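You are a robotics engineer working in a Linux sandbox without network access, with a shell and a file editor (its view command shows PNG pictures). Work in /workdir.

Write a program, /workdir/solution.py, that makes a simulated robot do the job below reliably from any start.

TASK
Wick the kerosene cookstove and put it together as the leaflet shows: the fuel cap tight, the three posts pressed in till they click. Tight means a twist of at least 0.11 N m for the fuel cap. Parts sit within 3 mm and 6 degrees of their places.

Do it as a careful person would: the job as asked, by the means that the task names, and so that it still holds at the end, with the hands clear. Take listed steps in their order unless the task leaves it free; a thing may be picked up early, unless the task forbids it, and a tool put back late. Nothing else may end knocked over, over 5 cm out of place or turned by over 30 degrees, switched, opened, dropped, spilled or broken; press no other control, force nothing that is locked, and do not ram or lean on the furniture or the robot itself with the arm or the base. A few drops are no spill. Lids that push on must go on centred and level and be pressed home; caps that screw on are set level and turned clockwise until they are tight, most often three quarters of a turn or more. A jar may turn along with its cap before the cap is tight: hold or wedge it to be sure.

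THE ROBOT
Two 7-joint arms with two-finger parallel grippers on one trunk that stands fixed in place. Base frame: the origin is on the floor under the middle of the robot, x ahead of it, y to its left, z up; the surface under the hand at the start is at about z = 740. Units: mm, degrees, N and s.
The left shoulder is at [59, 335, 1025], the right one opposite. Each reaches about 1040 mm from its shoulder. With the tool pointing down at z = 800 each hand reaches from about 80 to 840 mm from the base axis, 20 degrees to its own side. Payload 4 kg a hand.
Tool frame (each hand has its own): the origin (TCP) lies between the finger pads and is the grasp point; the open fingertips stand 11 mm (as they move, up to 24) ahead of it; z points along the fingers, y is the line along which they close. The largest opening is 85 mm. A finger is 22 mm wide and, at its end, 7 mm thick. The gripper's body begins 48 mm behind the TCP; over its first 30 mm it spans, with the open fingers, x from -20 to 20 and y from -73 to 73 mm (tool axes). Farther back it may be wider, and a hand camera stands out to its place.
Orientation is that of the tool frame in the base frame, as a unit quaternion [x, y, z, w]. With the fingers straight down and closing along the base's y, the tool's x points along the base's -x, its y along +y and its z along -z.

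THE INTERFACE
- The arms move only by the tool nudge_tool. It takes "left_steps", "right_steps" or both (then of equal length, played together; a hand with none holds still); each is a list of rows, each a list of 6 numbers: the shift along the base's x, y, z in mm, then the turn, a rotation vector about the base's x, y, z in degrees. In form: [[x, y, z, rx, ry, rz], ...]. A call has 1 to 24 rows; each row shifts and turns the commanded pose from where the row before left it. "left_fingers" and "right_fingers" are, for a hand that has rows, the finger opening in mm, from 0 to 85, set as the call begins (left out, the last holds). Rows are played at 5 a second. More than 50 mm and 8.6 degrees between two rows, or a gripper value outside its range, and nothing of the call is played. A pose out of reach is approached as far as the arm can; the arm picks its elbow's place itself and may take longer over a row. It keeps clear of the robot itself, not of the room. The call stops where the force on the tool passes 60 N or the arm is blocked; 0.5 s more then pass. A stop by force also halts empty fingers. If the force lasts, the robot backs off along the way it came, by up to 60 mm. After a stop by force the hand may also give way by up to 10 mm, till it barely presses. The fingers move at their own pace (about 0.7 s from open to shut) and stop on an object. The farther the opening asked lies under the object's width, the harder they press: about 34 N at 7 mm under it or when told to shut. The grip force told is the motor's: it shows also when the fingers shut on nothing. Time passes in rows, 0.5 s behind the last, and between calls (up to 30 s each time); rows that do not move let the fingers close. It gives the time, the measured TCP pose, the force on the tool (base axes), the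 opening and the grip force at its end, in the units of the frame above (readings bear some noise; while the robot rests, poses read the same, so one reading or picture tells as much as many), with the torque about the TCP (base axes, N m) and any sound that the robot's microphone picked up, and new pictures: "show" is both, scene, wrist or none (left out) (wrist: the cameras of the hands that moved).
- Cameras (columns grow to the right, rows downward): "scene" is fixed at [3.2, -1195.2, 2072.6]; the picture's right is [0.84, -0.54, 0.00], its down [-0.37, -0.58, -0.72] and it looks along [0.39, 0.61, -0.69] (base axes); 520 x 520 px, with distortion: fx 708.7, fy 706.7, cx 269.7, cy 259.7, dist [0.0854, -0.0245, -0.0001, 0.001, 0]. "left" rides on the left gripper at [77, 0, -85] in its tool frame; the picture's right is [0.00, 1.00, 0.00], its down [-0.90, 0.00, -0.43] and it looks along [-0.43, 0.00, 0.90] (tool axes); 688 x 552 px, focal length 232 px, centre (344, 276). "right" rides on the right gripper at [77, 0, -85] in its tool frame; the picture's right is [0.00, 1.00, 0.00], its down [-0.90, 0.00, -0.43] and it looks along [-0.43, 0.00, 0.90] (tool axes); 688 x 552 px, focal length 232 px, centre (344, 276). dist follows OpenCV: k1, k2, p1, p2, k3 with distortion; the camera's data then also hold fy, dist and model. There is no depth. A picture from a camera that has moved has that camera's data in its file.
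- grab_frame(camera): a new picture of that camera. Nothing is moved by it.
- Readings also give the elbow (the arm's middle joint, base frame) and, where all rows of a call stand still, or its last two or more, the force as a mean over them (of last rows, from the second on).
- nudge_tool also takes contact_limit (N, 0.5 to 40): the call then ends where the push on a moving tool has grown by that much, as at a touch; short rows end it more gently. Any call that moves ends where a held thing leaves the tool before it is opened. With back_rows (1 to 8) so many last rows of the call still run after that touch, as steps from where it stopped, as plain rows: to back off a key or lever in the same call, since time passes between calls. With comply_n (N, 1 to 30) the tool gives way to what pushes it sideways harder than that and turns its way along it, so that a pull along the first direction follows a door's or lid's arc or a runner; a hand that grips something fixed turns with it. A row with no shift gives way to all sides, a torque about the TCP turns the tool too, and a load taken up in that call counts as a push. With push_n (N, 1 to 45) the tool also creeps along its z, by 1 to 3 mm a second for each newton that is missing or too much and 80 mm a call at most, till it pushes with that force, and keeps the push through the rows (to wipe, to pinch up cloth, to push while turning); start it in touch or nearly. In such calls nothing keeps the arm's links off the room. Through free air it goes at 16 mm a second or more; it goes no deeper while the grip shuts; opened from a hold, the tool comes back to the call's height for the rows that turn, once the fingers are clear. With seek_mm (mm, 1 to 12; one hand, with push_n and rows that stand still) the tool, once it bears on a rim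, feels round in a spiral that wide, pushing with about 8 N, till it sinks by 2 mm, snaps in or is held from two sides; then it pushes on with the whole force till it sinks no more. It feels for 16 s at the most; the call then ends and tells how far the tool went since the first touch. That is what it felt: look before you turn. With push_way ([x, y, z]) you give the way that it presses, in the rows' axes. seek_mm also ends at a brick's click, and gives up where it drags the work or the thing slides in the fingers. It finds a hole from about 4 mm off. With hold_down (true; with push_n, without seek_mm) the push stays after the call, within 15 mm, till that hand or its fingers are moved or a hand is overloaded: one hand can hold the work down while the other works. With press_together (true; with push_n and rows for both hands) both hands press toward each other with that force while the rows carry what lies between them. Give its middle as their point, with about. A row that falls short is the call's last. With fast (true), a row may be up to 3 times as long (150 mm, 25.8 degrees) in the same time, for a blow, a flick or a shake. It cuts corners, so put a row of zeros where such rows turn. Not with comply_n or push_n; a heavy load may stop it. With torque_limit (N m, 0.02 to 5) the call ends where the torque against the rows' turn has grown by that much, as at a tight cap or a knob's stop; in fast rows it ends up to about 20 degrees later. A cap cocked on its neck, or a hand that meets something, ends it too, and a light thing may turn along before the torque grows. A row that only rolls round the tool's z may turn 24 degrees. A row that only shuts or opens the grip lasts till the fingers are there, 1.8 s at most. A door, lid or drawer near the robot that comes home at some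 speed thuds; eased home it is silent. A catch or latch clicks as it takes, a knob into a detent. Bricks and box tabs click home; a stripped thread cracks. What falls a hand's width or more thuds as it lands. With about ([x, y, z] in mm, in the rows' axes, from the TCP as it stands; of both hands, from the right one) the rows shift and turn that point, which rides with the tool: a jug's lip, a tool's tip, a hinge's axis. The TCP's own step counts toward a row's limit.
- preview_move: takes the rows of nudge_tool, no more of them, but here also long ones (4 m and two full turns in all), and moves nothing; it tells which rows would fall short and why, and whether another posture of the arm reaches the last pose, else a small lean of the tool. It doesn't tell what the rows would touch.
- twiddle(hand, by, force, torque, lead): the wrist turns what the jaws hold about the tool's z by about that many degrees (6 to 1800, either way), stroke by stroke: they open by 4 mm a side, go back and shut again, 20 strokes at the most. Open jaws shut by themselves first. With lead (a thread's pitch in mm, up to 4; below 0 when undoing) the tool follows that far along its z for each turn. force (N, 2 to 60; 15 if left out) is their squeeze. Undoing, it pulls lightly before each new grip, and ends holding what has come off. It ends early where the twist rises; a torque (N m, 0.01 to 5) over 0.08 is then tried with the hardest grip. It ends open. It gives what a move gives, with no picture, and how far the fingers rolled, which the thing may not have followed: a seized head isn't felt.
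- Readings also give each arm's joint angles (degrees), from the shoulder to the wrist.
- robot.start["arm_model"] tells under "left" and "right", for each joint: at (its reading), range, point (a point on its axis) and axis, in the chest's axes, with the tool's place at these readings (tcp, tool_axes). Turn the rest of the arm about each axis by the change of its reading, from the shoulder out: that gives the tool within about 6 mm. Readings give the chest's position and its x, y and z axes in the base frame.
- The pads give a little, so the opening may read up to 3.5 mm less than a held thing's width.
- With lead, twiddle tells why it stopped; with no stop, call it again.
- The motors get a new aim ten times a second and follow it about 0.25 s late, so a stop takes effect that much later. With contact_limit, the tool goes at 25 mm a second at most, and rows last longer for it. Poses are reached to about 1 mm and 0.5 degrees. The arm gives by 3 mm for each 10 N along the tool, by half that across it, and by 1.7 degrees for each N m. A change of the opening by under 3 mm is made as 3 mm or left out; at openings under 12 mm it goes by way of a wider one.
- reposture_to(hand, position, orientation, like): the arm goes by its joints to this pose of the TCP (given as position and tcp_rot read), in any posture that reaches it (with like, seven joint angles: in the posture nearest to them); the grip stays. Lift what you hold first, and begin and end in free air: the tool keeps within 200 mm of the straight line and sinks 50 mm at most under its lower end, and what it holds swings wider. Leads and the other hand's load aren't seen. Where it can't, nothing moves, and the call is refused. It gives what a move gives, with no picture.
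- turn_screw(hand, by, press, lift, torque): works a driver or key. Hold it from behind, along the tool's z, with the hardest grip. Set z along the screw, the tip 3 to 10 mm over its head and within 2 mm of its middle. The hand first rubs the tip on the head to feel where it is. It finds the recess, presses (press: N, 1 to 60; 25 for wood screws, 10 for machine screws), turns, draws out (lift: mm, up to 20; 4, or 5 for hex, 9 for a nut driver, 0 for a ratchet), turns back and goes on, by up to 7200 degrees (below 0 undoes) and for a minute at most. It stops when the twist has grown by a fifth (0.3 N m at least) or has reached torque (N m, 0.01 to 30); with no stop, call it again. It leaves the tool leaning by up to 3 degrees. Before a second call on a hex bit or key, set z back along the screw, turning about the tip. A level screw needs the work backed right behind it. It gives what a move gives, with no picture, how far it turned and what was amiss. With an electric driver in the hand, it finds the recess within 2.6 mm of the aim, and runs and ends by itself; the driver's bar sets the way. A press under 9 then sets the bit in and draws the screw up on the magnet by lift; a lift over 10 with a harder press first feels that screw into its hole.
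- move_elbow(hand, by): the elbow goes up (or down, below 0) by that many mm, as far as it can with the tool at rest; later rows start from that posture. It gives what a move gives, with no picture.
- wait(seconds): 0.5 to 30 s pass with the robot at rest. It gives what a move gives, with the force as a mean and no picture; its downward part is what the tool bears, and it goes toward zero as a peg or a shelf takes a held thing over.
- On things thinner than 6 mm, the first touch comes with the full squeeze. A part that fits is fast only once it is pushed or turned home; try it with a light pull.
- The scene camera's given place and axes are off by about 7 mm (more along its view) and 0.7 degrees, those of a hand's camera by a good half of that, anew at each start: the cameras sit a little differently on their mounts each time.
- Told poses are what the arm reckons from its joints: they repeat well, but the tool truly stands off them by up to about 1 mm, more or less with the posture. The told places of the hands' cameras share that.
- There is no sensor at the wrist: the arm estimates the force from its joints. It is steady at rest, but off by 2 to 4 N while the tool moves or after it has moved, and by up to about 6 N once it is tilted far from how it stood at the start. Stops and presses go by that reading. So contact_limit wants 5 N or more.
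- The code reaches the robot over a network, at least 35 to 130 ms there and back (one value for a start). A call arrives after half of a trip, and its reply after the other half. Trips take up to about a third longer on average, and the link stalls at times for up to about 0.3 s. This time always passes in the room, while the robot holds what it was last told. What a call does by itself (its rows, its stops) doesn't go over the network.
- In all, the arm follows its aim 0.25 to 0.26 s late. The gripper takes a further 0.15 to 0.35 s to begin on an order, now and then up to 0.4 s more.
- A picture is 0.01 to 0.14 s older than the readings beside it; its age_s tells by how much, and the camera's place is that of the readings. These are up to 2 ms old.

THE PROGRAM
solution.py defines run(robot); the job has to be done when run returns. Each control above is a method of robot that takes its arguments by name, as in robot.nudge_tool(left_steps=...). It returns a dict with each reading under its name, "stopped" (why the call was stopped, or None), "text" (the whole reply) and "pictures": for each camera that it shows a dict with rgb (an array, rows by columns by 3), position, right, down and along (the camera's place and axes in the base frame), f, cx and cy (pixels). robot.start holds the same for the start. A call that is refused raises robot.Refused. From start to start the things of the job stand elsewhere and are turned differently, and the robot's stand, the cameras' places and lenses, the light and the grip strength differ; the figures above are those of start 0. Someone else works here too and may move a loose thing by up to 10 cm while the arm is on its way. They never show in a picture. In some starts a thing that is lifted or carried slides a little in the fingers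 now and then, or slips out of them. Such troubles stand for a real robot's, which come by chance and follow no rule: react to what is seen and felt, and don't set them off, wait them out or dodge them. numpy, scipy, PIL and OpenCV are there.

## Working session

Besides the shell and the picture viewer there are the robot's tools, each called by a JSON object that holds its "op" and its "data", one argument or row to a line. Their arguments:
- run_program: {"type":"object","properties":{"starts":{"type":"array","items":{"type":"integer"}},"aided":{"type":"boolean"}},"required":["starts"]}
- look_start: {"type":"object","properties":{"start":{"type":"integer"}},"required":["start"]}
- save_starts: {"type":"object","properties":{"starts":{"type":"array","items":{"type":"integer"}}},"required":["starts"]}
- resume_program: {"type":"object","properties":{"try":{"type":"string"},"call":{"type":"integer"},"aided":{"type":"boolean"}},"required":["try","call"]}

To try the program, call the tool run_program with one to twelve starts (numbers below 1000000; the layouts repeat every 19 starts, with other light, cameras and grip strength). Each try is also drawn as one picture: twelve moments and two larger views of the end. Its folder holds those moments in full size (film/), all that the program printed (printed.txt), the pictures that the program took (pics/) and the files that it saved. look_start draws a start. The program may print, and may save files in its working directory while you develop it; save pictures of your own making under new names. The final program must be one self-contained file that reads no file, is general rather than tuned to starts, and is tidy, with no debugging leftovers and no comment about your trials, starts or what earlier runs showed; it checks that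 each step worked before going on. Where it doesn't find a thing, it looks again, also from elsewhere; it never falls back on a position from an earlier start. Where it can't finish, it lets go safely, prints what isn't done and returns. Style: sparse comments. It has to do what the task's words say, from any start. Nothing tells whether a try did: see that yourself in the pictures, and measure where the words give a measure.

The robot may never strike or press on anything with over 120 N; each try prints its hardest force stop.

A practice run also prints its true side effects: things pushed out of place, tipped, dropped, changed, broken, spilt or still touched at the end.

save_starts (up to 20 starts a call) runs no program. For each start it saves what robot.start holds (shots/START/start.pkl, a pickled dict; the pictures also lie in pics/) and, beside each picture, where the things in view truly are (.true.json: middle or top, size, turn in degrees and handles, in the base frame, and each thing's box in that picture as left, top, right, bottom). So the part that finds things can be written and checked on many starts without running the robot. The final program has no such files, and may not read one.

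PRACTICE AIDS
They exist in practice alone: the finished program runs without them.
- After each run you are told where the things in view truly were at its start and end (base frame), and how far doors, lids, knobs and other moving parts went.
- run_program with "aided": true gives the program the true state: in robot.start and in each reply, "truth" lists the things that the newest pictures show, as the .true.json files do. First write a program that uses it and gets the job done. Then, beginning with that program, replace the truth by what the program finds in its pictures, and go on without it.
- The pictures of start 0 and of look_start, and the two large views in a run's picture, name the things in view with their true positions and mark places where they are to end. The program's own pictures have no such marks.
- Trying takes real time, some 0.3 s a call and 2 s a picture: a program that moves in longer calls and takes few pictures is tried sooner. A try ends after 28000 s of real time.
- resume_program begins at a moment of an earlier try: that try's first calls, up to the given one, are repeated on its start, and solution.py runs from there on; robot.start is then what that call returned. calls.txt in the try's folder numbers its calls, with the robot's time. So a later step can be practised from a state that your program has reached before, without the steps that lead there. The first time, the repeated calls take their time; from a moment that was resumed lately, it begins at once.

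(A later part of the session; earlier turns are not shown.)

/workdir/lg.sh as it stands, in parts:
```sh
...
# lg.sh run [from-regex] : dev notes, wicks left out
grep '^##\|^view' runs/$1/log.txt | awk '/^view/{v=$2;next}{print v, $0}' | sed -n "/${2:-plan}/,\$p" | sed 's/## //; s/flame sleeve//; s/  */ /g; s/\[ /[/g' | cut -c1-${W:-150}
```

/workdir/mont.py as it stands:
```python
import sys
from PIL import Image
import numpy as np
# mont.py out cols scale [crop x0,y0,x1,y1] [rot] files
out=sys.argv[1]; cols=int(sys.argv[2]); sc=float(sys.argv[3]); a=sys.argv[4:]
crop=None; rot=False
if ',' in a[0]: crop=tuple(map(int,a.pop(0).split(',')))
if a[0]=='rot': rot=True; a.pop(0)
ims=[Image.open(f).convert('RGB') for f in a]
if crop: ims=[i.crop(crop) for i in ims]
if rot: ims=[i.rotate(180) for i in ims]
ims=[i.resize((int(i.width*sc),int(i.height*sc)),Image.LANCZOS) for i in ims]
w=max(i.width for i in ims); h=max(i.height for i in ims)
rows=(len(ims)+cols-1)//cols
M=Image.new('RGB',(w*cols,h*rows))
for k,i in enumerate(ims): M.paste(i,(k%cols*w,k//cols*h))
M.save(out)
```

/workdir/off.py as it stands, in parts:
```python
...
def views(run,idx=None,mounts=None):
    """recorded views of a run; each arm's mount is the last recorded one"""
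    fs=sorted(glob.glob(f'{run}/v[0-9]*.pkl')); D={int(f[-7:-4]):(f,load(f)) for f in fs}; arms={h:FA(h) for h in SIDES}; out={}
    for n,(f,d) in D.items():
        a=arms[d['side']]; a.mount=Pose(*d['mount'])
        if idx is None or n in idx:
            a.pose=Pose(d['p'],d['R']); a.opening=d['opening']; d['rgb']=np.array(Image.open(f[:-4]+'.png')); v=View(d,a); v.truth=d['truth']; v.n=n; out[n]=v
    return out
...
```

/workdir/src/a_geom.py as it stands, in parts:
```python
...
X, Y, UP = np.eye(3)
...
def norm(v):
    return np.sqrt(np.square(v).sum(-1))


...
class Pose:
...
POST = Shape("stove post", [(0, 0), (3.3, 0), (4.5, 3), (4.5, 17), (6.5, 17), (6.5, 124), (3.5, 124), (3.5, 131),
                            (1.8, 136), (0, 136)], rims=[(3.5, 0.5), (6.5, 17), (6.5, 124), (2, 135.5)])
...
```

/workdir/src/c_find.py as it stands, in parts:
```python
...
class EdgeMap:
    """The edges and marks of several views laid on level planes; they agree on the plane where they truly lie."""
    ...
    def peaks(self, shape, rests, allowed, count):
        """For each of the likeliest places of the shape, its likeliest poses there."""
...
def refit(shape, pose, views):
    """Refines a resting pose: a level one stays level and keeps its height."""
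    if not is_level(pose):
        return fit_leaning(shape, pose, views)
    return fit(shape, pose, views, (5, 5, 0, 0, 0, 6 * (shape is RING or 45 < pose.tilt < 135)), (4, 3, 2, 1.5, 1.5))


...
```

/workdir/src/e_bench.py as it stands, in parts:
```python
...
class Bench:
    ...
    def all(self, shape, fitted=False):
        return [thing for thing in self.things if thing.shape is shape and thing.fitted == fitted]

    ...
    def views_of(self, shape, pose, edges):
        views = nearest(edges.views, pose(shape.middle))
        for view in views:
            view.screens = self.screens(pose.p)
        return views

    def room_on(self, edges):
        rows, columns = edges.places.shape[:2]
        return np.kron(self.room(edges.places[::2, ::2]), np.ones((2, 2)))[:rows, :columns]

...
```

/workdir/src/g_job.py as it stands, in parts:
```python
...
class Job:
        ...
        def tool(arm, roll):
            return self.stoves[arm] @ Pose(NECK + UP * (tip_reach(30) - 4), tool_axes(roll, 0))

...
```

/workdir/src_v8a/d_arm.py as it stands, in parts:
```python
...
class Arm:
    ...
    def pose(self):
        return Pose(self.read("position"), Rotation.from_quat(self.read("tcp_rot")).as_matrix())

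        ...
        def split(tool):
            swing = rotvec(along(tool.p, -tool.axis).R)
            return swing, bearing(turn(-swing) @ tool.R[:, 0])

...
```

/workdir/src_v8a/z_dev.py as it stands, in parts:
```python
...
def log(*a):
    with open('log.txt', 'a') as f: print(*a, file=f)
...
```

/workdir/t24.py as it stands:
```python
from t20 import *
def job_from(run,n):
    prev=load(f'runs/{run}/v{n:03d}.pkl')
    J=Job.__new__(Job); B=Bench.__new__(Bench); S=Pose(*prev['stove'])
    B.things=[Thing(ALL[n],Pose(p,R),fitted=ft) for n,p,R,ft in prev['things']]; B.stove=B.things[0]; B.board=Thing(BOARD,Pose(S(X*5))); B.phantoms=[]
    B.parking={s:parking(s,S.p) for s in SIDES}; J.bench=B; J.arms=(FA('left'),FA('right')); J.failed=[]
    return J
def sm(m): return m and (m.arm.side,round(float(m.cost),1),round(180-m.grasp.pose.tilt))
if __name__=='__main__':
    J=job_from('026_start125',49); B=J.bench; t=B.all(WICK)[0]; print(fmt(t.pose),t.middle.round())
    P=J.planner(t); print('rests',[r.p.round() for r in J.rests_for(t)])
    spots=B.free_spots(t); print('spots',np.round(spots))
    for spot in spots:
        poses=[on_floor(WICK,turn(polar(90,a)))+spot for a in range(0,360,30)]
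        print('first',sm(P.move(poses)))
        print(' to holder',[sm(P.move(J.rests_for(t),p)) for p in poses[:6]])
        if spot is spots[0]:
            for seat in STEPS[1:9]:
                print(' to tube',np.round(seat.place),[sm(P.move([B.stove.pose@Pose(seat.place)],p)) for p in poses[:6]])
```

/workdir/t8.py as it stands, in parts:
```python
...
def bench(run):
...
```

{"op": "run_program", "data": {
  "starts": [1,2,4,5,6,7],
  "aided": true
}}

```text
start 1: the program ran to its end; ended at 442 s after 224 calls; force stops 0; side effects: none; picture: runs/043_start1/film.png
truly, at the start (base frame, mm): cotton wick middle [595.0, 205.0, 781.0], turned -90.0 degrees; cotton wick middle [595.0, 253.0, 781.0], turned -90.0 degrees; cotton wick middle [595.0, 301.0, 781.0], turned -90.0 degrees; cotton wick middle [595.0, 349.0, 781.0], turned -90.0 degrees; cotton wick middle [547.0, 205.0, 781.0], turned -90.0 degrees; cotton wick middle [547.0, 253.0, 781.0], turned -90.0 degrees; cotton wick middle [547.0, 301.0, 781.0], turned -90.0 degrees; cotton wick middle [547.0, 349.0, 781.0], turned -90.0 degrees; narrow flame sleeve middle [588.0, -332.0, 787.0], turned 91.0 degrees; flame spreader middle [669.0, -312.0, 764.0], turned -167.0 degrees; wide flame sleeve middle [797.0, -337.0, 793.0], turned 164.0 degrees; burner casing middle [778.0, -155.0, 799.0], turned -90.0 degrees; pot ring middle [735.0, 300.0, 764.0], turned -90.0 degrees; fuel cap middle [509.0, -264.0, 756.0], turned -62.0 degrees; stove post middle [565.0, -120.0, 820.0], turned -90.0 degrees; stove post middle [565.0, -180.0, 820.0], turned -90.0 degrees
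truly, at the end (base frame, mm): cotton wick middle [595.0, 205.0, 781.0], turned -90.0 degrees; cotton wick middle [595.0, 253.0, 781.0], turned -90.0 degrees; cotton wick middle [595.0, 301.0, 781.0], turned -90.0 degrees; cotton wick middle [595.0, 349.0, 781.0], turned -90.0 degrees; cotton wick middle [547.0, 205.0, 781.0], turned -90.0 degrees; cotton wick middle [547.0, 253.0, 781.0], turned -90.0 degrees; cotton wick middle [547.0, 301.0, 781.0], turned -90.0 degrees; cotton wick middle [547.0, 349.0, 781.0], turned -90.0 degrees; narrow flame sleeve middle [588.0, -332.0, 787.0], turned 91.0 degrees; flame spreader middle [669.0, -312.0, 764.0], turned -167.0 degrees; wide flame sleeve middle [797.0, -337.0, 793.0], turned 164.0 degrees; burner casing middle [675.0, 39.0, 889.0], turned -72.0 degrees; pot ring middle [735.0, 300.0, 764.0], turned -90.0 degrees; fuel cap middle [509.0, -263.0, 756.0], turned -61.0 degrees; stove post middle [634.0, -32.0, 881.0], turned -122.0 degrees; stove post middle [758.0, 40.0, 881.0], turned 15.0 degrees
the stove post slipped out of the hand; trying again
the stove post slipped out of the hand; trying again
the stove post slipped out of the hand; trying again

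start 2: the program ran to its end; ended at 429 s after 256 calls; force stops 0; side effects: none; picture: runs/043_start2/film.png
truly, at the start (base frame, mm): cotton wick middle [645.0, 155.0, 781.0], turned -90.0 degrees; cotton wick middle [645.0, 203.0, 781.0], turned -90.0 degrees; cotton wick middle [645.0, 251.0, 781.0], turned -90.0 degrees; cotton wick middle [645.0, 299.0, 781.0], turned -90.0 degrees; cotton wick middle [597.0, 155.0, 781.0], turned -90.0 degrees; cotton wick middle [597.0, 203.0, 781.0], turned -90.0 degrees; cotton wick middle [597.0, 251.0, 781.0], turned -90.0 degrees; cotton wick middle [597.0, 299.0, 781.0], turned -90.0 degrees; narrow flame sleeve middle [650.0, -405.0, 787.0], turned -9.0 degrees; flame spreader middle [710.0, -280.0, 764.0], turned -90.0 degrees; wide flame sleeve middle [869.0, -345.0, 793.0], turned -70.0 degrees; burner casing middle [828.0, -205.0, 799.0], turned -90.0 degrees; pot ring middle [785.0, 250.0, 764.0], turned -90.0 degrees; fuel cap middle [515.0, -315.0, 749.0], turned -11.0 degrees; stove post middle [615.0, -170.0, 820.0], turned -90.0 degrees; stove post middle [615.0, -230.0, 820.0], turned -90.0 degrees
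truly, at the end (base frame, mm): cotton wick middle [645.0, 251.0, 781.0], turned -90.0 degrees; cotton wick middle [645.0, 299.0, 781.0], turned -90.0 degrees; cotton wick middle [597.0, 203.0, 781.0], turned -90.0 degrees; cotton wick middle [597.0, 251.0, 781.0], turned -90.0 degrees; cotton wick middle [597.0, 299.0, 781.0], turned -90.0 degrees; narrow flame sleeve middle [650.0, -405.0, 787.0], turned -9.0 degrees; flame spreader middle [710.0, -280.0, 764.0], turned -90.0 degrees; wide flame sleeve middle [869.0, -345.0, 793.0], turned -70.0 degrees; burner casing middle [725.0, -9.0, 889.0], turned -71.0 degrees; pot ring middle [785.0, 250.0, 764.0], turned -90.0 degrees; fuel cap middle [515.0, -315.0, 749.0], turned -11.0 degrees; stove post middle [661.0, -153.0, 759.0], turned 48.0 degrees; stove post middle [808.0, -10.0, 881.0], turned -29.0 degrees; stove post middle [684.0, 62.0, 881.0], turned -44.0 degrees
the stove post slipped out of the hand; trying again
the stove post slipped out of the hand; trying again
the stove post slipped out of the hand; trying again
HOPELESS a post does not click

start 4: the program ran to its end; ended at 2105 s after 622 calls; force stops 0; side effects: none; picture: runs/043_start4/film.png
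truly, at the start (base frame, mm): cotton wick middle [545.0, 155.0, 781.0], turned -90.0 degrees; cotton wick middle [545.0, 203.0, 781.0], turned -90.0 degrees; cotton wick middle [545.0, 251.0, 781.0], turned -90.0 degrees; cotton wick middle [545.0, 299.0, 781.0], turned -90.0 degrees; cotton wick middle [497.0, 155.0, 781.0], turned -90.0 degrees; cotton wick middle [497.0, 203.0, 781.0], turned -90.0 degrees; cotton wick middle [497.0, 251.0, 781.0], turned -90.0 degrees; cotton wick middle [497.0, 299.0, 781.0], turned -90.0 degrees; narrow flame sleeve middle [615.0, -190.0, 787.0], turned -90.0 degrees; flame spreader middle [458.0, -111.0, 760.0], turned 85.0 degrees; wide flame sleeve middle [801.0, -404.0, 788.0], turned 55.0 degrees; burner casing middle [728.0, -205.0, 799.0], turned -90.0 degrees; pot ring middle [670.0, 310.0, 764.0], turned -176.0 degrees; fuel cap middle [641.0, -354.0, 761.0], turned -26.0 degrees; stove post middle [515.0, -170.0, 820.0], turned -90.0 degrees; stove post middle [515.0, -230.0, 820.0], turned -90.0 degrees
truly, at the end (base frame, mm): cotton wick middle [545.0, 155.0, 781.0], turned -90.0 degrees; cotton wick middle [545.0, 203.0, 781.0], turned -90.0 degrees; cotton wick middle [545.0, 251.0, 781.0], turned -90.0 degrees; cotton wick middle [545.0, 299.0, 781.0], turned -90.0 degrees; cotton wick middle [497.0, 155.0, 781.0], turned -90.0 degrees; cotton wick middle [497.0, 203.0, 781.0], turned -90.0 degrees; cotton wick middle [497.0, 251.0, 781.0], turned -90.0 degrees; cotton wick middle [497.0, 299.0, 781.0], turned -90.0 degrees; narrow flame sleeve middle [615.0, -190.0, 787.0], turned -90.0 degrees; flame spreader middle [458.0, -111.0, 760.0], turned 85.0 degrees; wide flame sleeve middle [801.0, -404.0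, 788.0], turned 55.0 degrees; burner casing middle [624.0, -10.0, 889.0], turned -57.0 degrees; pot ring middle [670.0, 310.0, 764.0], turned -176.0 degrees; fuel cap middle [641.0, -354.0, 761.0], turned -26.0 degrees; stove post middle [670.0, -147.0, 759.0], turned 83.0 degrees; stove post middle [583.0, 62.0, 881.0], turned 165.0 degrees
the stove post slipped out of the hand; trying again
the stove post slipped out of the hand; trying again
the stove post slipped out of the hand; trying again
the stove post is not where it was; trying again
the stove post is out of reach; trying again
the stove post is out of reach; trying again
the stove post is out of reach; trying again
the stove post is not where it was; trying again
the stove post is out of reach; trying again
the stove post is out of reach; trying again
the stove post is not where it was; trying again
the fingers missed the stove post; trying again
the stove post is out of reach; trying again
the stove post is out of reach; trying again
the stove post is out of reach; trying again
the stove post is out of reach; trying again
the stove post is out of reach; trying again
HOPELESS the stove post is not in its place

start 5: the program ran to its end; ended at 395 s after 199 calls; force stops 0; side effects: none; picture: runs/043_start5/film.png
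truly, at the start (base frame, mm): cotton wick middle [595.0, 255.0, 781.0], turned -90.0 degrees; cotton wick middle [595.0, 303.0, 781.0], turned -90.0 degrees; cotton wick middle [595.0, 351.0, 781.0], turned -90.0 degrees; cotton wick middle [595.0, 399.0, 781.0], turned -90.0 degrees; cotton wick middle [547.0, 255.0, 781.0], turned -90.0 degrees; cotton wick middle [547.0, 303.0, 781.0], turned -90.0 degrees; cotton wick middle [547.0, 351.0, 781.0], turned -90.0 degrees; cotton wick middle [547.0, 399.0, 781.0], turned -90.0 degrees; narrow flame sleeve middle [461.0, -85.0, 767.0], turned -86.0 degrees; flame spreader middle [570.0, -319.0, 761.0], turned 137.0 degrees; wide flame sleeve middle [803.0, -283.0, 793.0], turned 159.0 degrees; burner casing middle [778.0, -105.0, 799.0], turned -90.0 degrees; pot ring middle [722.0, 361.0, 764.0], turned 89.0 degrees; fuel cap middle [683.0, -156.0, 761.0], turned 132.0 degrees; stove post middle [565.0, -70.0, 820.0], turned -90.0 degrees; stove post middle [565.0, -130.0, 820.0], turned -90.0 degrees
truly, at the end (base frame, mm): cotton wick middle [595.0, 255.0, 781.0], turned -90.0 degrees; cotton wick middle [595.0, 303.0, 781.0], turned -90.0 degrees; cotton wick middle [595.0, 351.0, 781.0], turned -90.0 degrees; cotton wick middle [595.0, 399.0, 781.0], turned -90.0 degrees; cotton wick middle [547.0, 255.0, 781.0], turned -90.0 degrees; cotton wick middle [547.0, 303.0, 781.0], turned -90.0 degrees; cotton wick middle [547.0, 351.0, 781.0], turned -90.0 degrees; cotton wick middle [547.0, 399.0, 781.0], turned -90.0 degrees; narrow flame sleeve middle [461.0, -85.0, 767.0], turned -86.0 degrees; flame spreader middle [570.0, -319.0, 761.0], turned 137.0 degrees; wide flame sleeve middle [803.0, -283.0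, 793.0], turned 159.0 degrees; burner casing middle [675.0, 89.0, 889.0], turned -61.0 degrees; pot ring middle [722.0, 361.0, 764.0], turned 89.0 degrees; fuel cap middle [683.0, -156.0, 761.0], turned 132.0 degrees; stove post middle [758.0, 90.0, 881.0], turned -54.0 degrees; stove post middle [634.0, 162.0, 881.0], turned -47.0 degrees
the stove post slipped out of the hand; trying again
the stove post slipped out of the hand; trying again
the stove post slipped out of the hand; trying again

start 6: the program ran to its end; ended at 407 s after 212 calls; force stops 0; side effects: none; picture: runs/043_start6/film.png
truly, at the start (base frame, mm): cotton wick middle [545.0, 155.0, 781.0], turned -90.0 degrees; cotton wick middle [545.0, 203.0, 781.0], turned -90.0 degrees; cotton wick middle [545.0, 251.0, 781.0], turned -90.0 degrees; cotton wick middle [545.0, 299.0, 781.0], turned -90.0 degrees; cotton wick middle [497.0, 155.0, 781.0], turned -90.0 degrees; cotton wick middle [497.0, 203.0, 781.0], turned -90.0 degrees; cotton wick middle [497.0, 251.0, 781.0], turned -90.0 degrees; cotton wick middle [497.0, 299.0, 781.0], turned -90.0 degrees; narrow flame sleeve middle [625.0, -258.0, 787.0], turned 0.0 degrees; flame spreader middle [557.0, -346.0, 764.0], turned 2.0 degrees; wide flame sleeve middle [766.0, -411.0, 789.0], turned 79.0 degrees; burner casing middle [728.0, -205.0, 799.0], turned -90.0 degrees; pot ring middle [685.0, 250.0, 764.0], turned -90.0 degrees; fuel cap middle [514.0, -457.0, 749.0], turned -7.0 degrees; stove post middle [515.0, -170.0, 820.0], turned -90.0 degrees; stove post middle [515.0, -230.0, 820.0], turned -90.0 degrees
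truly, at the end (base frame, mm): cotton wick middle [545.0, 155.0, 781.0], turned -90.0 degrees; cotton wick middle [545.0, 203.0, 781.0], turned -90.0 degrees; cotton wick middle [497.0, 155.0, 781.0], turned -90.0 degrees; cotton wick middle [497.0, 203.0, 781.0], turned -90.0 degrees; narrow flame sleeve middle [625.0, -258.0, 787.0], turned 0.0 degrees; flame spreader middle [557.0, -346.0, 764.0], turned 2.0 degrees; wide flame sleeve middle [766.0, -411.0, 789.0], turned 79.0 degrees; burner casing middle [625.0, -10.0, 889.0], turned -62.0 degrees; pot ring middle [685.0, 250.0, 764.0], turned -90.0 degrees; fuel cap middle [514.0, -457.0, 749.0], turned -7.0 degrees; stove post middle [708.0, -10.0, 881.0], turned -18.0 degrees; stove post middle [583.0, 62.0, 881.0], turned -54.0 degrees; stove post middle [584.0, -82.0, 881.0], turned -133.0 degrees
the stove post slipped out of the hand; trying again
the stove post slipped out of the hand; trying again
the stove post slipped out of the hand; trying again

start 7: the program ran to its end; ended at 2498 s after 725 calls; force stops 0; side effects: none; picture: runs/043_start7/film.png
truly, at the start (base frame, mm): cotton wick middle [545.0, 155.0, 781.0], turned -90.0 degrees; cotton wick middle [545.0, 203.0, 781.0], turned -90.0 degrees; cotton wick middle [545.0, 251.0, 781.0], turned -90.0 degrees; cotton wick middle [545.0, 299.0, 781.0], turned -90.0 degrees; cotton wick middle [497.0, 155.0, 781.0], turned -90.0 degrees; cotton wick middle [497.0, 203.0, 781.0], turned -90.0 degrees; cotton wick middle [497.0, 251.0, 781.0], turned -90.0 degrees; cotton wick middle [497.0, 299.0, 781.0], turned -90.0 degrees; narrow flame sleeve middle [612.0, -374.0, 787.0], turned -3.0 degrees; flame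 spreader middle [488.0, -367.0, 764.0], turned -42.0 degrees; wide flame sleeve middle [772.0, -357.0, 793.0], turned -115.0 degrees; burner casing middle [728.0, -205.0, 799.0], turned -90.0 degrees; pot ring middle [730.0, 318.0, 764.0], turned 87.0 degrees; fuel cap middle [459.0, -193.0, 756.0], turned -178.0 degrees; stove post middle [515.0, -170.0, 820.0], turned -90.0 degrees; stove post middle [515.0, -230.0, 820.0], turned -90.0 degrees
truly, at the end (base frame, mm): cotton wick middle [545.0, 155.0, 781.0], turned -90.0 degrees; cotton wick middle [545.0, 203.0, 781.0], turned -90.0 degrees; cotton wick middle [545.0, 251.0, 781.0], turned -90.0 degrees; cotton wick middle [545.0, 299.0, 781.0], turned -90.0 degrees; cotton wick middle [497.0, 155.0, 781.0], turned -90.0 degrees; cotton wick middle [497.0, 203.0, 781.0], turned -90.0 degrees; cotton wick middle [497.0, 251.0, 781.0], turned -90.0 degrees; cotton wick middle [497.0, 299.0, 781.0], turned -90.0 degrees; narrow flame sleeve middle [612.0, -374.0, 787.0], turned -3.0 degrees; flame spreader middle [488.0, -367.0, 764.0], turned -42.0 degrees; wide flame sleeve middle [772.0, -357.0, 793.0], turned -115.0 degrees; burner casing middle [625.0, -9.0, 889.0], turned -57.0 degrees; pot ring middle [730.0, 318.0, 764.0], turned 87.0 degrees; fuel cap middle [459.0, -193.0, 756.0], turned -178.0 degrees; stove post middle [609.0, -92.0, 880.0], turned -139.0 degrees; stove post middle [708.0, -10.0, 881.0], turned 71.0 degrees
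the stove post slipped out of the hand; trying again
the stove post slipped out of the hand; trying again
the stove post slipped out of the hand; trying again
the stove post is not where it was; trying again
the stove post is out of reach; trying again
the stove post is out of reach; trying again
the stove post is out of reach; trying again
the stove post is not where it was; trying again
the stove post is not where it was; trying again
the stove post is not where it was; trying again
the stove post is not where it was; trying again
the stove post is out of reach; trying again
the stove post is out of reach; trying again
the stove post is out of reach; trying again
the stove post is out of reach; trying again
HOPELESS the stove post is not to be found
```

```bash
cd /workdir; for s in 2 4 7; do echo == $s; grep -E '^##|^view' runs/043_start$s/log.txt | awk '/^view/{v=$2;next}{print v, $0}' | tac | sed '/DROP/q' | tac | grep -v -E 'lower|## search' | awk '!/mouth/ || $0 ~ / 0\.[4-9][0-9]\//' | cut -c1-170 | head -32; done; grep -n -A40 'DROP' runs/043_start2/log.txt | tail -1 >/dev/null; tail -75 runs/043_start2/log.txt | grep -v '^#-' | cut -c1-210
```

```text
== 2
33 ## DROP stove post [-111. -220.   75.]
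37 ## perch stove post []
37 ## plan stove post ('right', 4.0, 40) [ 615.1 -229.5  752. ] ax[0. 0. 1.] yaw0.0
38 ## again post in its holder 0.39 [0.  0.9 0. ] err[0.1 1.4 0. ] tilt 0.0/0
39 ## load stove post nominal err[0.1 0.4 0.8] tilt 0.3/1
39 ## stove 0.55/15 [-0.6 -0.1  0. ]
39 ## plan stove post ('right', 1.3, 28) [ 615.  -289.6  752. ] ax[0. 0. 1.] yaw0.0
40 ## again post in its holder 0.31 [0.4 1.4 0. ] err[ -27.6 -144.2    0. ] tilt 0.0/0
41 ## load stove post nominal err[-123.7   73.3   36. ] tilt 0.2/0
41 ## stove 0.79/61 [-0.3  0.2  0. ]
41 ## plan stove post ('right', 0.4, 15) [ 612.6 -170.6  759.7] ax[0.22  0.204 0.954] yaw-1.5
42 ## again stove post 0.43 [-0.6 -0.1 -0.7] err[-15.7 -12.8   3.8] tilt 17.7/0
43 ## load stove post nominal err[-18.5  -4.2   0.1] tilt 0.1/16
43 ## stove 0.54/79 [-0.1 -0.4  0. ]
== 4
33 ## DROP stove post [-109. -279.  142.]
37 ## perch stove post []
37 ## mouth [708. -10. 830.] 0.40/89 26 [735. -11. 888.]
37 ## mouth [583.  62. 830.] 0.40/57 14 [577.  49. 889.]
37 ## plan stove post None [ 514.9 -230.2  752. ] ax[0. 0. 1.] yaw0.0
37 ## plan stove post ('right', 2.5, 40) [ 515.2 -290.3  752. ] ax[0. 0. 1.] yaw0.0
38 ## again post in its holder 0.40 [-1.1  0.5  0. ] err[ -0.9 -59.8   0. ] tilt 0.0/0
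39 ## load stove post nominal err[ 36.8 138.  157.9] tilt 0.2/90
39 ## stove 0.72/18 [0.  0.3 0. ]
39 ## plan stove post ('right', 2.5, 45) [ 514.9 -230.2  752. ] ax[0. 0. 1.] yaw0.0
40 ## again post in its holder 0.45 [ 0.2 -0.2  0. ] err[ 0.1 -0.4  0. ] tilt 0.0/0
41 ## load stove post nominal err[-0.  -0.1 -0.5] tilt 0.1/1
41 ## stove 0.59/120 [0.3 0.  0. ]
41 ## plan stove post ('right', 0.1, 15) [ 514.3 -167.8  765.8] ax[ 0.024 -0.487  0.873] yaw-0.0
42 ## again stove post 0.15 [0.7 0.3 1.1] err[-153.5  -53.4   67.4] tilt 28.9/90
46 ## perch stove post []
46 ## plan stove post None [ 601.5 -138.1  758.4] ax[ 0.992 -0.125 -0.   ] yaw82.8
50 ## perch stove post []
50 ## plan stove post None [ 601.7 -137.7  758.4] ax[ 0.992 -0.128 -0.   ] yaw82.6
54 ## perch stove post []
58 ## perch stove post []
62 ## perch stove post []
65 ## perch stove post []
68 ## perch stove post []
68 ## plan stove post None [ 796.3 -356.7  746.4] ax[0.007 1.    0.   ] yaw-0.4
72 ## perch stove post []
72 ## plan stove post ('left', 1.7, 40) [744.1  29.4 752. ] ax[0. 0. 1.] yaw0.0
73 ## again stove post 0.08 [ 0.7 -0.1  0.1] err[161.8 -32.7 -60.9] tilt 0.0/0
77 ## perch stove post []
81 ## perch stove post []
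81 ## mouth [583. -82. 830.] 0.41/89 12 [580. -70. 888.]
85 ## perch stove post []
== 7
47 ## DROP stove post [-111. -220.  175.]
51 ## perch stove post []
51 ## plan stove post ('right', 2.4, 40) [ 515.  -229.8  752. ] ax[0. 0. 1.] yaw0.0
52 ## again post in its holder 0.31 [-1.4  0.4  0. ] err[-1.4 -0.4  0. ] tilt 0.0/0
53 ## load stove post nominal err[ 0.4 -0.9  0.2] tilt 0.3/1
53 ## stove 0.57/18 [0.1 0.  0. ]
53 ## plan stove post ('right', 3.2, 40) [ 515.1 -289.7  752. ] ax[0. 0. 1.] yaw0.0
54 ## again post in its holder 0.36 [-0.4  1.1  0. ] err[ -94.3 -196.6  -60. ] tilt 0.0/0
55 ## load stove post nominal err[-125.2   73.    34.3] tilt 0.1/0
55 ## stove 0.82/54 [-0.   0.2  0. ]
55 ## plan stove post None [ 564.1 -304.2  900.2] ax[-0.669  0.198 -0.717] yaw142.4
55 ## detour stove post right 4.6 [ 496.1 -411.   746.5] ax[ 0.5   -0.866  0.   ] yaw13.9
56 ## again stove post 0.04 [-0.3  0.1 -0.5] err[ -90.7 -198.7  -29. ] tilt 135.8/0
60 ## perch stove post []
60 ## plan stove post None [ 462.7 -177.9  746.5] ax[-0.002  1.     0.   ] yaw0.1
64 ## perch stove post []
68 ## perch stove post []
72 ## perch stove post []
72 ## plan stove post None [462.8 -42.4 748.8] ax[-0.002 -1.     0.02 ] yaw-0.1
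76 ## perch stove post []
80 ## perch stove post []
84 ## perch stove post []
87 ## perch stove post []
90 ## perch stove post []
90 ## plan stove post None [ 795.  -289.8  758.4] ax[0.004 1.    0.   ] yaw-0.2
94 ## perch stove post []
94 ## plan stove post None [463.5 -54.8 754.7] ax[-0.003 -1.    -0.018] yaw-0.2
94 ## detour stove post right 10.6 [ 589.  -435.9  746.3] ax[-0.866 -0.5   -0.   ] yaw-141.3
95 ## again stove post 0.22 [-1.1 -0.9 -1.9] err[-146.8  -31.7 -128.8] tilt 91.4/0
99 ## perch stove post []
103 ## perch stove post []
103 ## plan stove post ('right', 0.5, 15) [ 514.9 -169.6  752. ] ax[0. 0. 1.] yaw0.0
## lower stove post [2. 0. 0.] [-1.7 -0.8 -1.2]
220 nudge r 1  t 393.3 (2.3) [678.6, -82.2, 937.7] F [-2.2, -1.8, 5.3] T [-0.04, -0.23, 0.02] o 13.6 q [20, 43, -4, 64, 6, 57, -11] 
221 nudge r 1  t 394.1 (2.1) [679.4, -82.5, 937.8] F [-3.0, -3.7, 10.1] T [0.12, -0.27, 0.01] o 13.6 q [20, 43, -4, 64, 6, 57, -11] 
222 nudge r 1  t 394.8 (2.1) [679.5, -82.4, 937.8] F [-2.0, -3.7, 13.5] T [0.04, -0.27, -0.02] o 13.6 q [20, 43, -4, 64, 6, 57, -11] 
223 nudge r 1  t 395.6 (2.3) [679.5, -82.1, 937.8] F [-4.0, -2.8, 17.2] T [-0.16, -0.48, -0.14] o 13.6 q [20, 43, -4, 64, 6, 57, -11] 
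224 nudge r 1  t 396.3 (2.4) [679.5, -82.1, 937.8] F [-3.0, -2.8, 20.0] T [-0.08, -0.39, -0.09] o 13.6 q [20, 43, -4, 64, 6, 57, -11] 
225 nudge r 1  t 397.1 (2.2) [678.9, -81.8, 936.4] F [-4.4, -4.2, 23.8] T [-0.04, -0.48, -0.07] o 13.6 q [20, 43, -4, 64, 6, 57, -11] 
226 nudge r 1  t 397.8 (1.9) [678.9, -82.1, 934.8] F [-4.4, -4.9, 25.0] T [0.07, -0.47, 0.03] o 13.3 q [20, 43, -4, 64, 6, 57, -11] 
227 nudge r 1  t 398.6 (2.2) [678.4, -82.5, 934.7] F [0.6, -0.9, -0.4] T [0.13, -0.25, 0.06] o 13.3 q [20, 43, -4, 64, 6, 57, -11] 
228 nudge r 1 {'right_fingers': 21.6} t 399.7 (2.8) [678.0, -82.4, 934.7] F [0.9, -1.2, -1.3] T [0.16, 0.0, 0.05] o 22.4 q [20, 43, -4, 65, 6, 56, -11] ['heard: thud']
229 nudge r 1  t 400.6 (0.9) [687.7, -79.6, 966.6] F [0.6, 0.3, -1.1] T [-0.12, -0.07, -0.1] o 22.4 q [20, 43, -4, 58, 6, 62, -10] 
230 nudge r 1 {'right_fingers': 8.0} t 401.8 (0.7) [687.7, -79.6, 966.7] F [0.9, 0.1, -1.2] T [-0.09, -0.02, -0.11] o 8.5 q [20, 43, -4, 58, 6, 62, -10] 
231 nudge r 2  t 402.7 (0.6) [687.7, -79.7, 962.6] F [0.8, -0.2, -1.3] T [-0.02, -0.02, 0.01] o 8.5 q [20, 43, -4, 59, 6, 62, -10] 
232 nudge r 1 {'right_fingers': 0.0} t 403.9 (0.8) [687.8, -79.7, 962.6] F [0.7, 0.2, -1.2] T [-0.01, -0.03, -0.09] o 0.0 q [20, 43, -4, 58, 5, 63, -10] 
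233 nudge r 1  t 404.6 (0.5) [687.9, -79.6, 959.3] F [-0.4, -1.1, -1.5] T [0.12, -0.17, -0.04] o 0.0 q [20, 43, -4, 59, 6, 61, -10] 
234 nudge r 1  t 405.4 (0.6) [687.5, -79.6, 956.2] F [-0.5, -0.6, -0.8] T [-0.02, -0.21, -0.12] o 0.0 q [20, 43, -4, 60, 6, 61, -10] 
235 nudge r 1  t 406.1 (0.5) [687.3, -79.6, 955.7] F [-0.6, -0.3, -1.2] T [-0.04, -0.25, -0.1] o 0.0 q [20, 43, -4, 60, 6, 61, -10] 
236 nudge r 1 {'right_fingers': 21.6} t 407.3 (1.6) [687.3, -80.1, 955.8] F [-0.4, -0.8, -2.0] T [-0.16, -0.19, -0.13] o 21.8 q [20, 43, -4, 60, 6, 61, -10] 
237 nudge r 1  t 408.0 (1.0) [687.2, -80.7, 967.1] F [-1.2, -1.1, -1.5] T [0.15, -0.29, -0.01] o 22.1 q [20, 43, -4, 59, 6, 62, -10] 
238 nudge r 1 {'right_fingers': 8.0} t 409.2 (0.8) [687.3, -80.8, 967.0] F [-0.8, -1.4, -1.5] T [0.15, -0.22, -0.01] o 8.2 q [20, 43, -4, 58, 5, 63, -10] 
239 nudge r 3  t 410.3 (0.8) [687.3, -80.8, 963.5] F [-0.5, 0.4, -1.2] T [-0.07, -0.17, -0.04] o 8.2 q [20, 43, -4, 58, 5, 63, -10] 
240 nudge r 1 {'right_fingers': 0.0} t 411.7 (0.9) [687.3, -80.8, 963.5] F [-0.5, 0.5, -1.2] T [-0.09, -0.17, -0.04] o 0.0 q [20, 43, -4, 58, 5, 63, -10] 
241 nudge r 1  t 412.4 (0.6) [688.7, -80.3, 959.8] F [-0.1, 0.6, -0.3] T [-0.17, -0.05, 0.02] o 0.0 q [20, 43, -4, 59, 6, 62, -10] 
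242 nudge r 1  t 413.2 (0.6) [687.7, -81.1, 956.3] F [0.7, -0.3, -0.2] T [-0.05, -0.09, -0.02] o 0.0 q [20, 43, -4, 59, 6, 62, -10] 
243 nudge r 1  t 413.9 (0.5) [687.7, -81.0, 956.7] F [0.8, -0.3, -0.2] T [-0.05, -0.07, -0.01] o 0.0 q [20, 43, -4, 59, 6, 62, -10] 
244 nudge r 1 {'right_fingers': 21.6} t 415.1 (0.9) [687.8, -81.0, 955.9] F [0.1, -0.5, -0.2] T [-0.04, -0.17, -0.03] o 22.1 q [20, 43, -4, 59, 6, 61, -10] 
245 nudge r 1  t 415.8 (0.5) [687.1, -78.5, 966.5] F [0.5, -0.2, -2.0] T [0.0, -0.08, -0.11] o 22.1 q [20, 43, -4, 58, 6, 63, -10] 
246 nudge r 1 {'right_fingers': 8.0} t 417.0 (0.7) [687.2, -78.6, 966.5] F [0.5, -0.1, -1.9] T [0.0, -0.08, -0.1] o 8.2 q [20, 43, -4, 58, 6, 63, -10] 
247 nudge r 2  t 417.9 (0.6) [687.3, -78.7, 963.0] F [-1.1, -0.8, -0.4] T [0.06, -0.23, 0.05] o 8.2 q [20, 43, -4, 59, 6, 62, -10] 
248 nudge r 1 {'right_fingers': 0.0} t 419.1 (0.7) [687.3, -78.8, 963.1] F [-1.1, -0.9, -0.5] T [0.07, -0.23, 0.03] o 0.0 q [20, 43, -4, 59, 6, 62, -10] 
249 nudge r 1  t 419.8 (0.5) [687.6, -78.5, 959.9] F [0.3, -0.6, -1.0] T [-0.02, -0.1, 0.0] o 0.0 q [20, 44, -4, 58, 5, 62, -10] 
250 nudge r 1  t 420.6 (0.6) [687.9, -79.1, 956.5] F [-0.4, -0.4, -1.1] T [-0.07, -0.12, -0.01] o 0.0 q [20, 43, -4, 59, 6, 61, -10] 
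251 nudge r 1  t 421.3 (0.5) [687.8, -79.0, 956.1] F [-0.5, -0.3, -1.0] T [-0.06, -0.13, -0.01] o 0.0 q [20, 43, -4, 59, 6, 61, -10] 
252 nudge r 1 {'right_fingers': 30.0} t 422.7 (2.2) [687.9, -79.4, 956.8] F [1.5, -2.5, -0.2] T [0.19, 0.04, 0.08] o 29.6 q [20, 43, -4, 59, 6, 61, -10] 
253 nudge r 3  t 423.8 (1.6) [687.8, -79.1, 981.3] F [0.2, 0.0, -2.7] T [-0.06, -0.19, -0.05] o 29.9 q [20, 43, -4, 56, 5, 65, -10] 
254 nudge r 2  t 424.8 (0.7) [687.7, -79.1, 1021.6] F [0.6, 0.4, -0.9] T [-0.07, -0.09, -0.08] o 29.9 q [20, 42, -4, 50, 5, 72, -9] 
255 nudge r 13  t 428.1 (2.1) [470.1, -509.9, 1099.2] F [-0.3, -0.5, -0.7] T [-0.03, -0.11, -0.11] o 29.9 q [-23, 10, 5, 86, -7, 72, 30] 
256 nudge r 2  t 429.0 (0.6) [470.4, -509.4, 1099.2] F [-0.3, -0.3, -0.6] T [-0.08, -0.1, -0.12] o 29.9 q [-23, 10, 5, 86, -7, 72, 30] 
```

```bash
cd /workdir && grep -E '^##|^view|snap|thud' runs/043_start7/log.txt | awk '/^view/{v=$2;next}{print v, $0}' | sed -n '/DROP/,$p' | grep -v -E '## search' | awk '!/mouth/ || $0 ~ / 0\.[4-9][0-9]\//' | cut -c1-200 | head -50; python mont.py v/a.png 2 1 runs/043_start7/v0{46,53}.png runs/043_start2/v0{42,43}.png
```

```text
23 ## DROP stove post [-18. -85. 210.]
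23 73 nudge r 2 {'right_fingers': 23.6} t 122.5 (2.1) [606.4, -95.1, 1091.3] F [1.2, -0.9, -1.5] T [0.08, 0.0, 0.09] o 23.7 q [18, 23, 1, 73, -13, 61, 32] ['heard: thud']
27 ## perch stove post []
31 ## perch stove post []
35 ## perch stove post []
35 ## mouth [707. -10. 830.] 0.41/86 32 [697. -42. 887.]
38 ## perch stove post []
41 ## perch stove post [(np.float64(0.55), 40, [-151, -195, 7], 90), (np.float64(0.48), 69, [-106, -281, 100], 136)]
41 ## plan stove post ('right', 1.9, 28) [ 515.  -229.8  752. ] ax[0. 0. 1.] yaw0.0
42 ## again post in its holder 0.29 [-0.7  0.4  0. ] err[-0.7  0.6  0. ] tilt 0.0/0
42 ## DROP stove post [-109. -220.  176.]
42 131 nudge r 2 {'right_fingers': 23.6} t 339.7 (1.9) [509.7, -224.3, 1056.9] F [-1.1, -1.5, -1.3] T [0.04, -0.35, 0.15] o 23.7 q [46, 14, 20, 94, 23, 64, -81] ['heard: thud']
46 ## perch stove post []
46 ## mouth [583.  62. 830.] 0.40/65 32 [616.  65. 884.]
46 ## plan stove post ('left', 2.4, 28) [ 515.  -229.8  752. ] ax[0. 0. 1.] yaw0.0
47 ## again post in its holder 0.26 [-0.1  0.   0. ] err[-0.1 -0.8  0. ] tilt 0.0/0
47 ## DROP stove post [-111. -220.  175.]
47 152 nudge l 2 {'left_fingers': 23.6} t 397.2 (2.0) [513.8, -221.4, 1055.8] F [1.3, -0.4, -3.1] T [-0.06, 0.3, 0.14] o 23.2 q [37, 45, -12, 44, -11, 71, 47] ['heard: thud']
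51 ## perch stove post []
51 ## plan stove post ('right', 2.4, 40) [ 515.  -229.8  752. ] ax[0. 0. 1.] yaw0.0
52 ## again post in its holder 0.31 [-1.4  0.4  0. ] err[-1.4 -0.4  0. ] tilt 0.0/0
53 ## load stove post nominal err[ 0.4 -0.9  0.2] tilt 0.3/1
53 ## stove 0.57/18 [0.1 0.  0. ]
53 ## lower stove post [0. 0. 0.] [ 1.  -0.1  1.9]
53 183 nudge r 1  t 470.5 (1.9) [698.9, -7.6, 942.3] F [-0.2, -1.6, 21.1] T [-0.04, -0.57, 0.14] o 14.0 q [46, 45, 13, 71, 33, 43, -75] ['heard: snap']
53 ## plan stove post ('right', 3.2, 40) [ 515.1 -289.7  752. ] ax[0. 0. 1.] yaw0.0
54 ## again post in its holder 0.36 [-0.4  1.1  0. ] err[ -94.3 -196.6  -60. ] tilt 0.0/0
55 ## load stove post nominal err[-125.2   73.    34.3] tilt 0.1/0
55 ## stove 0.82/54 [-0.   0.2  0. ]
55 ## lower stove post [0. 0. 0.] [ 0.3 -0.1  2. ]
55 209 nudge r 1  t 505.5 (1.7) [573.9, 64.7, 941.9] F [-1.8, -2.6, 24.0] T [-0.02, -0.38, 0.28] o 14.0 q [59, 41, 9, 79, 40, 50, -92] ['heard: snap']
55 ## plan stove post None [ 564.1 -304.2  900.2] ax[-0.669  0.198 -0.717] yaw142.4
55 ## detour stove post right 4.6 [ 496.1 -411.   746.5] ax[ 0.5   -0.866  0.   ] yaw13.9
56 ## again stove post 0.04 [-0.3  0.1 -0.5] err[ -90.7 -198.7  -29. ] tilt 135.8/0
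60 ## perch stove post []
60 ## plan stove post None [ 462.7 -177.9  746.5] ax[-0.002  1.     0.   ] yaw0.1
64 ## perch stove post []
68 ## perch stove post []
72 ## perch stove post []
72 ## plan stove post None [462.8 -42.4 748.8] ax[-0.002 -1.     0.02 ] yaw-0.1
76 ## perch stove post []
80 ## perch stove post []
84 ## perch stove post []
87 ## perch stove post []
90 ## perch stove post []
90 ## plan stove post None [ 795.  -289.8  758.4] ax[0.004 1.    0.   ] yaw-0.2
94 ## perch stove post []
94 ## plan stove post None [463.5 -54.8 754.7] ax[-0.003 -1.    -0.018] yaw-0.2
94 ## detour stove post right 10.6 [ 589.  -435.9  746.3] ax[-0.866 -0.5   -0.   ] yaw-141.3
95 ## again stove post 0.22 [-1.1 -0.9 -1.9] err[-146.8  -31.7 -128.8] tilt 91.4/0
```

View /workdir/v/a.png

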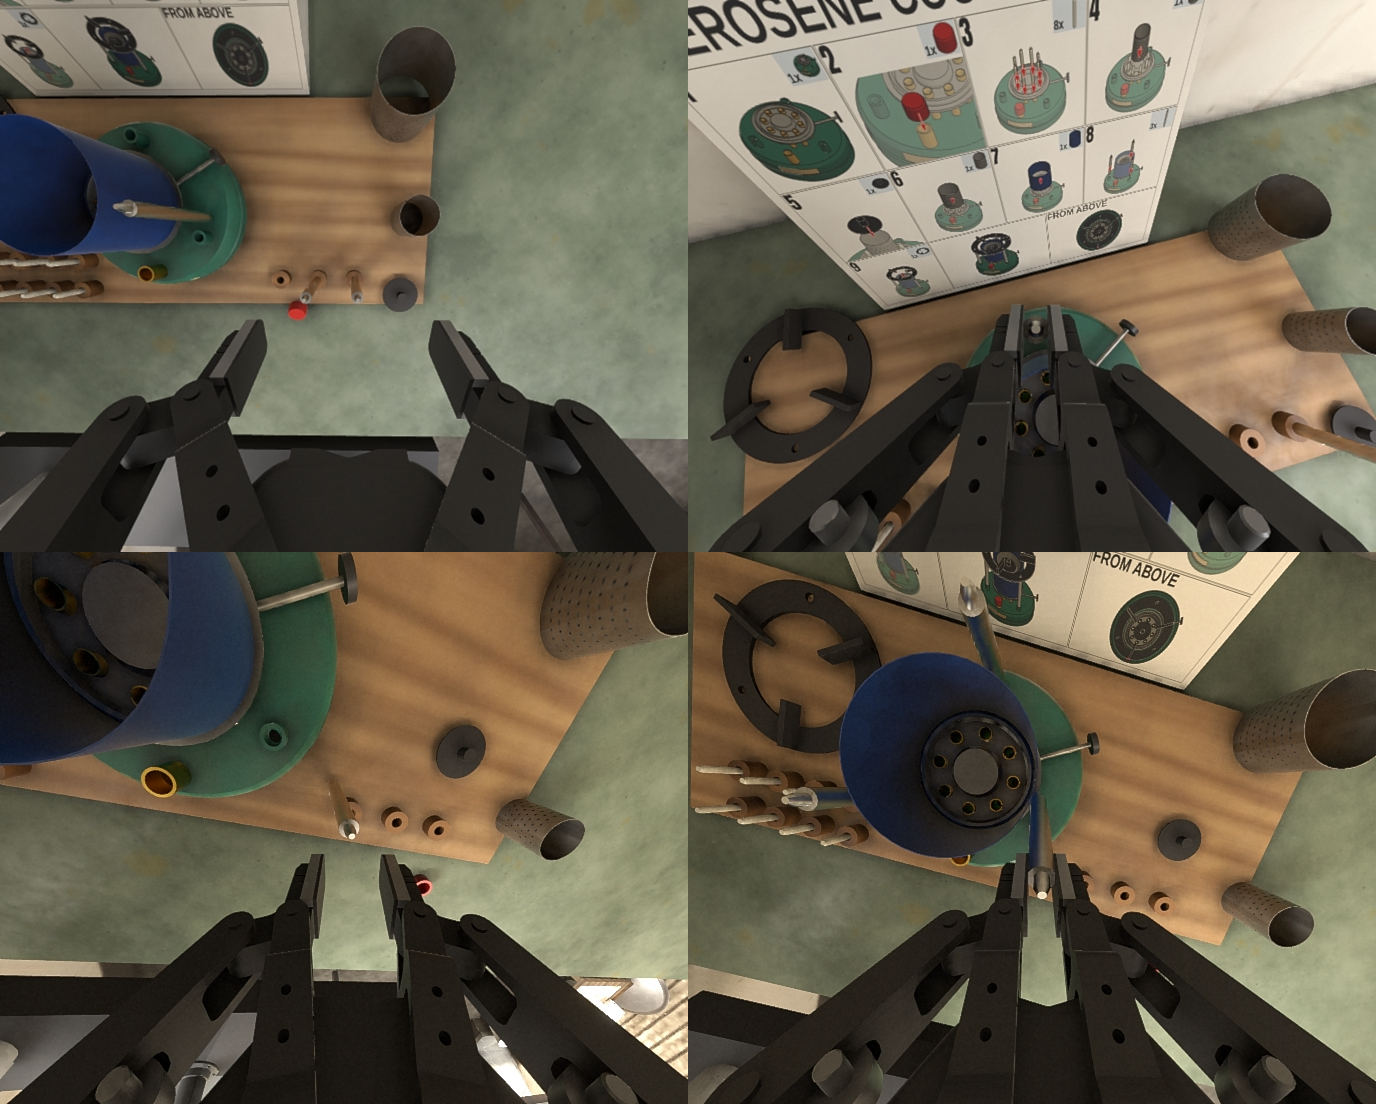

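```bash
cd /workdir && cat > t49.py <<'EOF'
from t24 import *
import re
def sweeps(run):
    last=0
    for l in open(f'runs/{run}/log.txt'):
        if l.startswith('view'): v=int(l.split()[1])
        if l.startswith('## perch stove post') and v!=last:
            last=v; V=list(views('runs/'+run,set(range(v-3,v+1))).values())
            V=[w for w in V if w.arm.side==V[-1].arm.side and abs(w.tool.p[2]-V[-1].tool.p[2])<9 and w.opening>80]
            J=job_from(run,v); m=np.mean([w.tool.p for w in V],0)
            T={tuple(np.round(x['centre'])):x for w in V for x in w.truth if x['name']=='stove post'}
            known=[t.middle for t in J.bench.things if t.shape is POST]
            yield v,J,V,EdgeMap(V,m[:2]-260,m[:2]+260,V[-1].tool.p[2]-30),[x for x in T.values() if all(norm(k-x['centre'])>6 for k in known)]
if __name__=='__main__':
  for run,only in (('043_start7',(27,46,51)),('043_start2',(27,32,37))):
    for v,J,V,E,T in sweeps(run):
        if v>max(only): break
        if v not in only: continue
        B=J.bench; print(run,v,[(x['centre'],x['tilt']) for x in T])
        r=norm((E.places-B.stove.pose.p)[...,:2])
        for z,allowed in ((812,(r>63)&(r<108)),(752,B.room_on(E)>2.2)):
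            out=[]
            for poses in E.peaks(POST,[Pose(UP*z)],allowed,6):
                vs=B.views_of(POST,poses[0],E); f=refit(POST,poses[0],vs); out.append(f'{f.pose.p[:2].round()} {f.support:.2f}/{f.count}')
            print('  ',z,out)
EOF
python t49.py; grep -E '^##|^view' runs/043_start2/log.txt | awk '/^view/{v=$2;next}{print v, $0}' | grep -E 'DROP|search stove|mouth' | cut -c1-120
```

```text
043_start7 27 [([609.0, -91.0, 880.0], 0)]
   812 ['[549. -19.] 0.18/170', '[609. -91.] 0.53/262', '[559.  62.] 0.24/163', '[578. -67.] 0.11/208', '[609. -91.] 0.52/263', '[549. -21.] 0.17/168']
   752 ['[526. 122.] 0.17/177', '[540. -13.] 0.31/112', '[554.  94.] 0.27/146', '[583. -74.] 0.28/175', '[797.  -8.] 0.26/234', '[775. -12.] 0.24/274']
043_start7 46 [([609.0, -92.0, 880.0], 0), ([515.0, -229.0, 820.0], 0)]
   812 ['[708.  -4.] 0.16/136', '[609. -91.] 0.58/277', '[660. -71.] 0.18/206', '[676.  37.] 0.31/30', '[698.  34.] 0.20/56', '[728.  19.] 0.18/117']
   752 ['[ 515. -229.] 0.48/265', '[683. -42.] 0.23/103', '[528. -30.] 0.21/181', '[544. -41.] 0.17/182', '[ 280. -387.] 0.10/114', '[740. -36.] 0.13/113']
043_start7 51 [([609.0, -92.0, 880.0], 0), ([515.0, -229.0, 820.0], 0)]
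   812 ['[609. -91.] 0.60/276', '[708.  -3.] 0.16/142', '[661. -70.] 0.18/208', '[702.  40.] 0.14/62', '[571.  26.] 0.24/141', '[712. -70.] 0.10/174']
   752 ['[682. -40.] 0.25/111', '[ 515. -230.] 0.46/265', '[546. -29.] 0.16/182', '[586. -96.] 0.18/186', '[684. -62.] 0.12/134', '[ 467. -216.] 0.11/262']
043_start2 27 [([614.0, -170.0, 820.0], 0)]
   812 ['[799.  24.] 0.17/73', '[647. -41.] 0.13/272', '[805. -40.] 0.11/175', '[741.  57.] 0.16/69', '[770.  60.] 0.09/66', '[741.  96.] 0.14/92']
   752 ['[ 614. -169.] 0.53/267', '[ 533. -285.] 0.16/202', '[347. -23.] 0.23/70', '[621.  68.] 0.15/263', '[684. -84.] 0.27/185', '[ 347. -104.] 0.15/129']
043_start2 32 [([643.0, -144.0, 820.0], 0)]
   812 ['[627. -32.] 0.18/272', '[815.  38.] 0.14/129', '[658. -32.] 0.13/271', '[724.  55.] 0.19/113', '[678.  79.] 0.15/235', '[819. -27.] 0.15/177']
   752 ['[ 643. -143.] 0.51/267', '[ 544. -276.] 0.14/204', '[634.  77.] 0.19/237', '[395. -27.] 0.09/71', '[858.   8.] 0.20/166', '[631. 110.] 0.18/286']
043_start2 37 [([643.0, -144.0, 820.0], 0), ([615.0, -230.0, 820.0], 0)]
   812 ['[798.  -3.] 0.24/125', '[826.  24.] 0.19/117', '[770.  40.] 0.20/29', '[755. -69.] 0.16/216', '[658.   4.] 0.18/256', '[647. -59.] 0.11/272']
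   752 ['[ 615. -229.] 0.52/267', '[ 534. -302.] 0.17/215', '[ 564. -301.] 0.23/217', '[ 389. -144.] 0.07/125', '[ 347. -139.] 0.20/99', '[ 383. -125.] 0.05/107']
23 ## DROP stove post [-110. -159.  142.]
27 ## search stove post [0.28 0.26 0.26 0.15 0.15 0.15 0.07]
27 ## mouth [ 615. -169.  768.] 0.32/265 5 [ 612. -172.  823.]
27 ## mouth [808.  -9. 830.] 0.33/124 8 [809. -17. 883.]
27 ## mouth [683.  63. 830.] 0.33/98 32 [717.  58. 884.]
27 ## mouth [683. -81. 830.] 0.27/261 4 [681. -83. 883.]
28 ## DROP stove post [ -84. -127.  211.]
32 ## search stove post [0.51 0.32 0.32 0.31 0.3  0.2  0.12]
32 ## mouth [ 615. -169.  768.] 0.47/263 17 [ 628. -157.  825.]
33 ## DROP stove post [-111. -220.   75.]
37 ## search stove post [0.52 0.29 0.28 0.28 0.18 0.13 0.09 0.09]
37 ## mouth [ 615. -229.  768.] 0.27/264 5 [ 612. -232.  820.]
37 ## mouth [808.  -9. 830.] 0.38/99 22 [794.  11. 889.]
37 ## mouth [683.  63. 830.] 0.35/87 31 [715.  69. 885.]
37 ## mouth [683. -81. 830.] 0.26/261 35 [719. -90. 881.]
```

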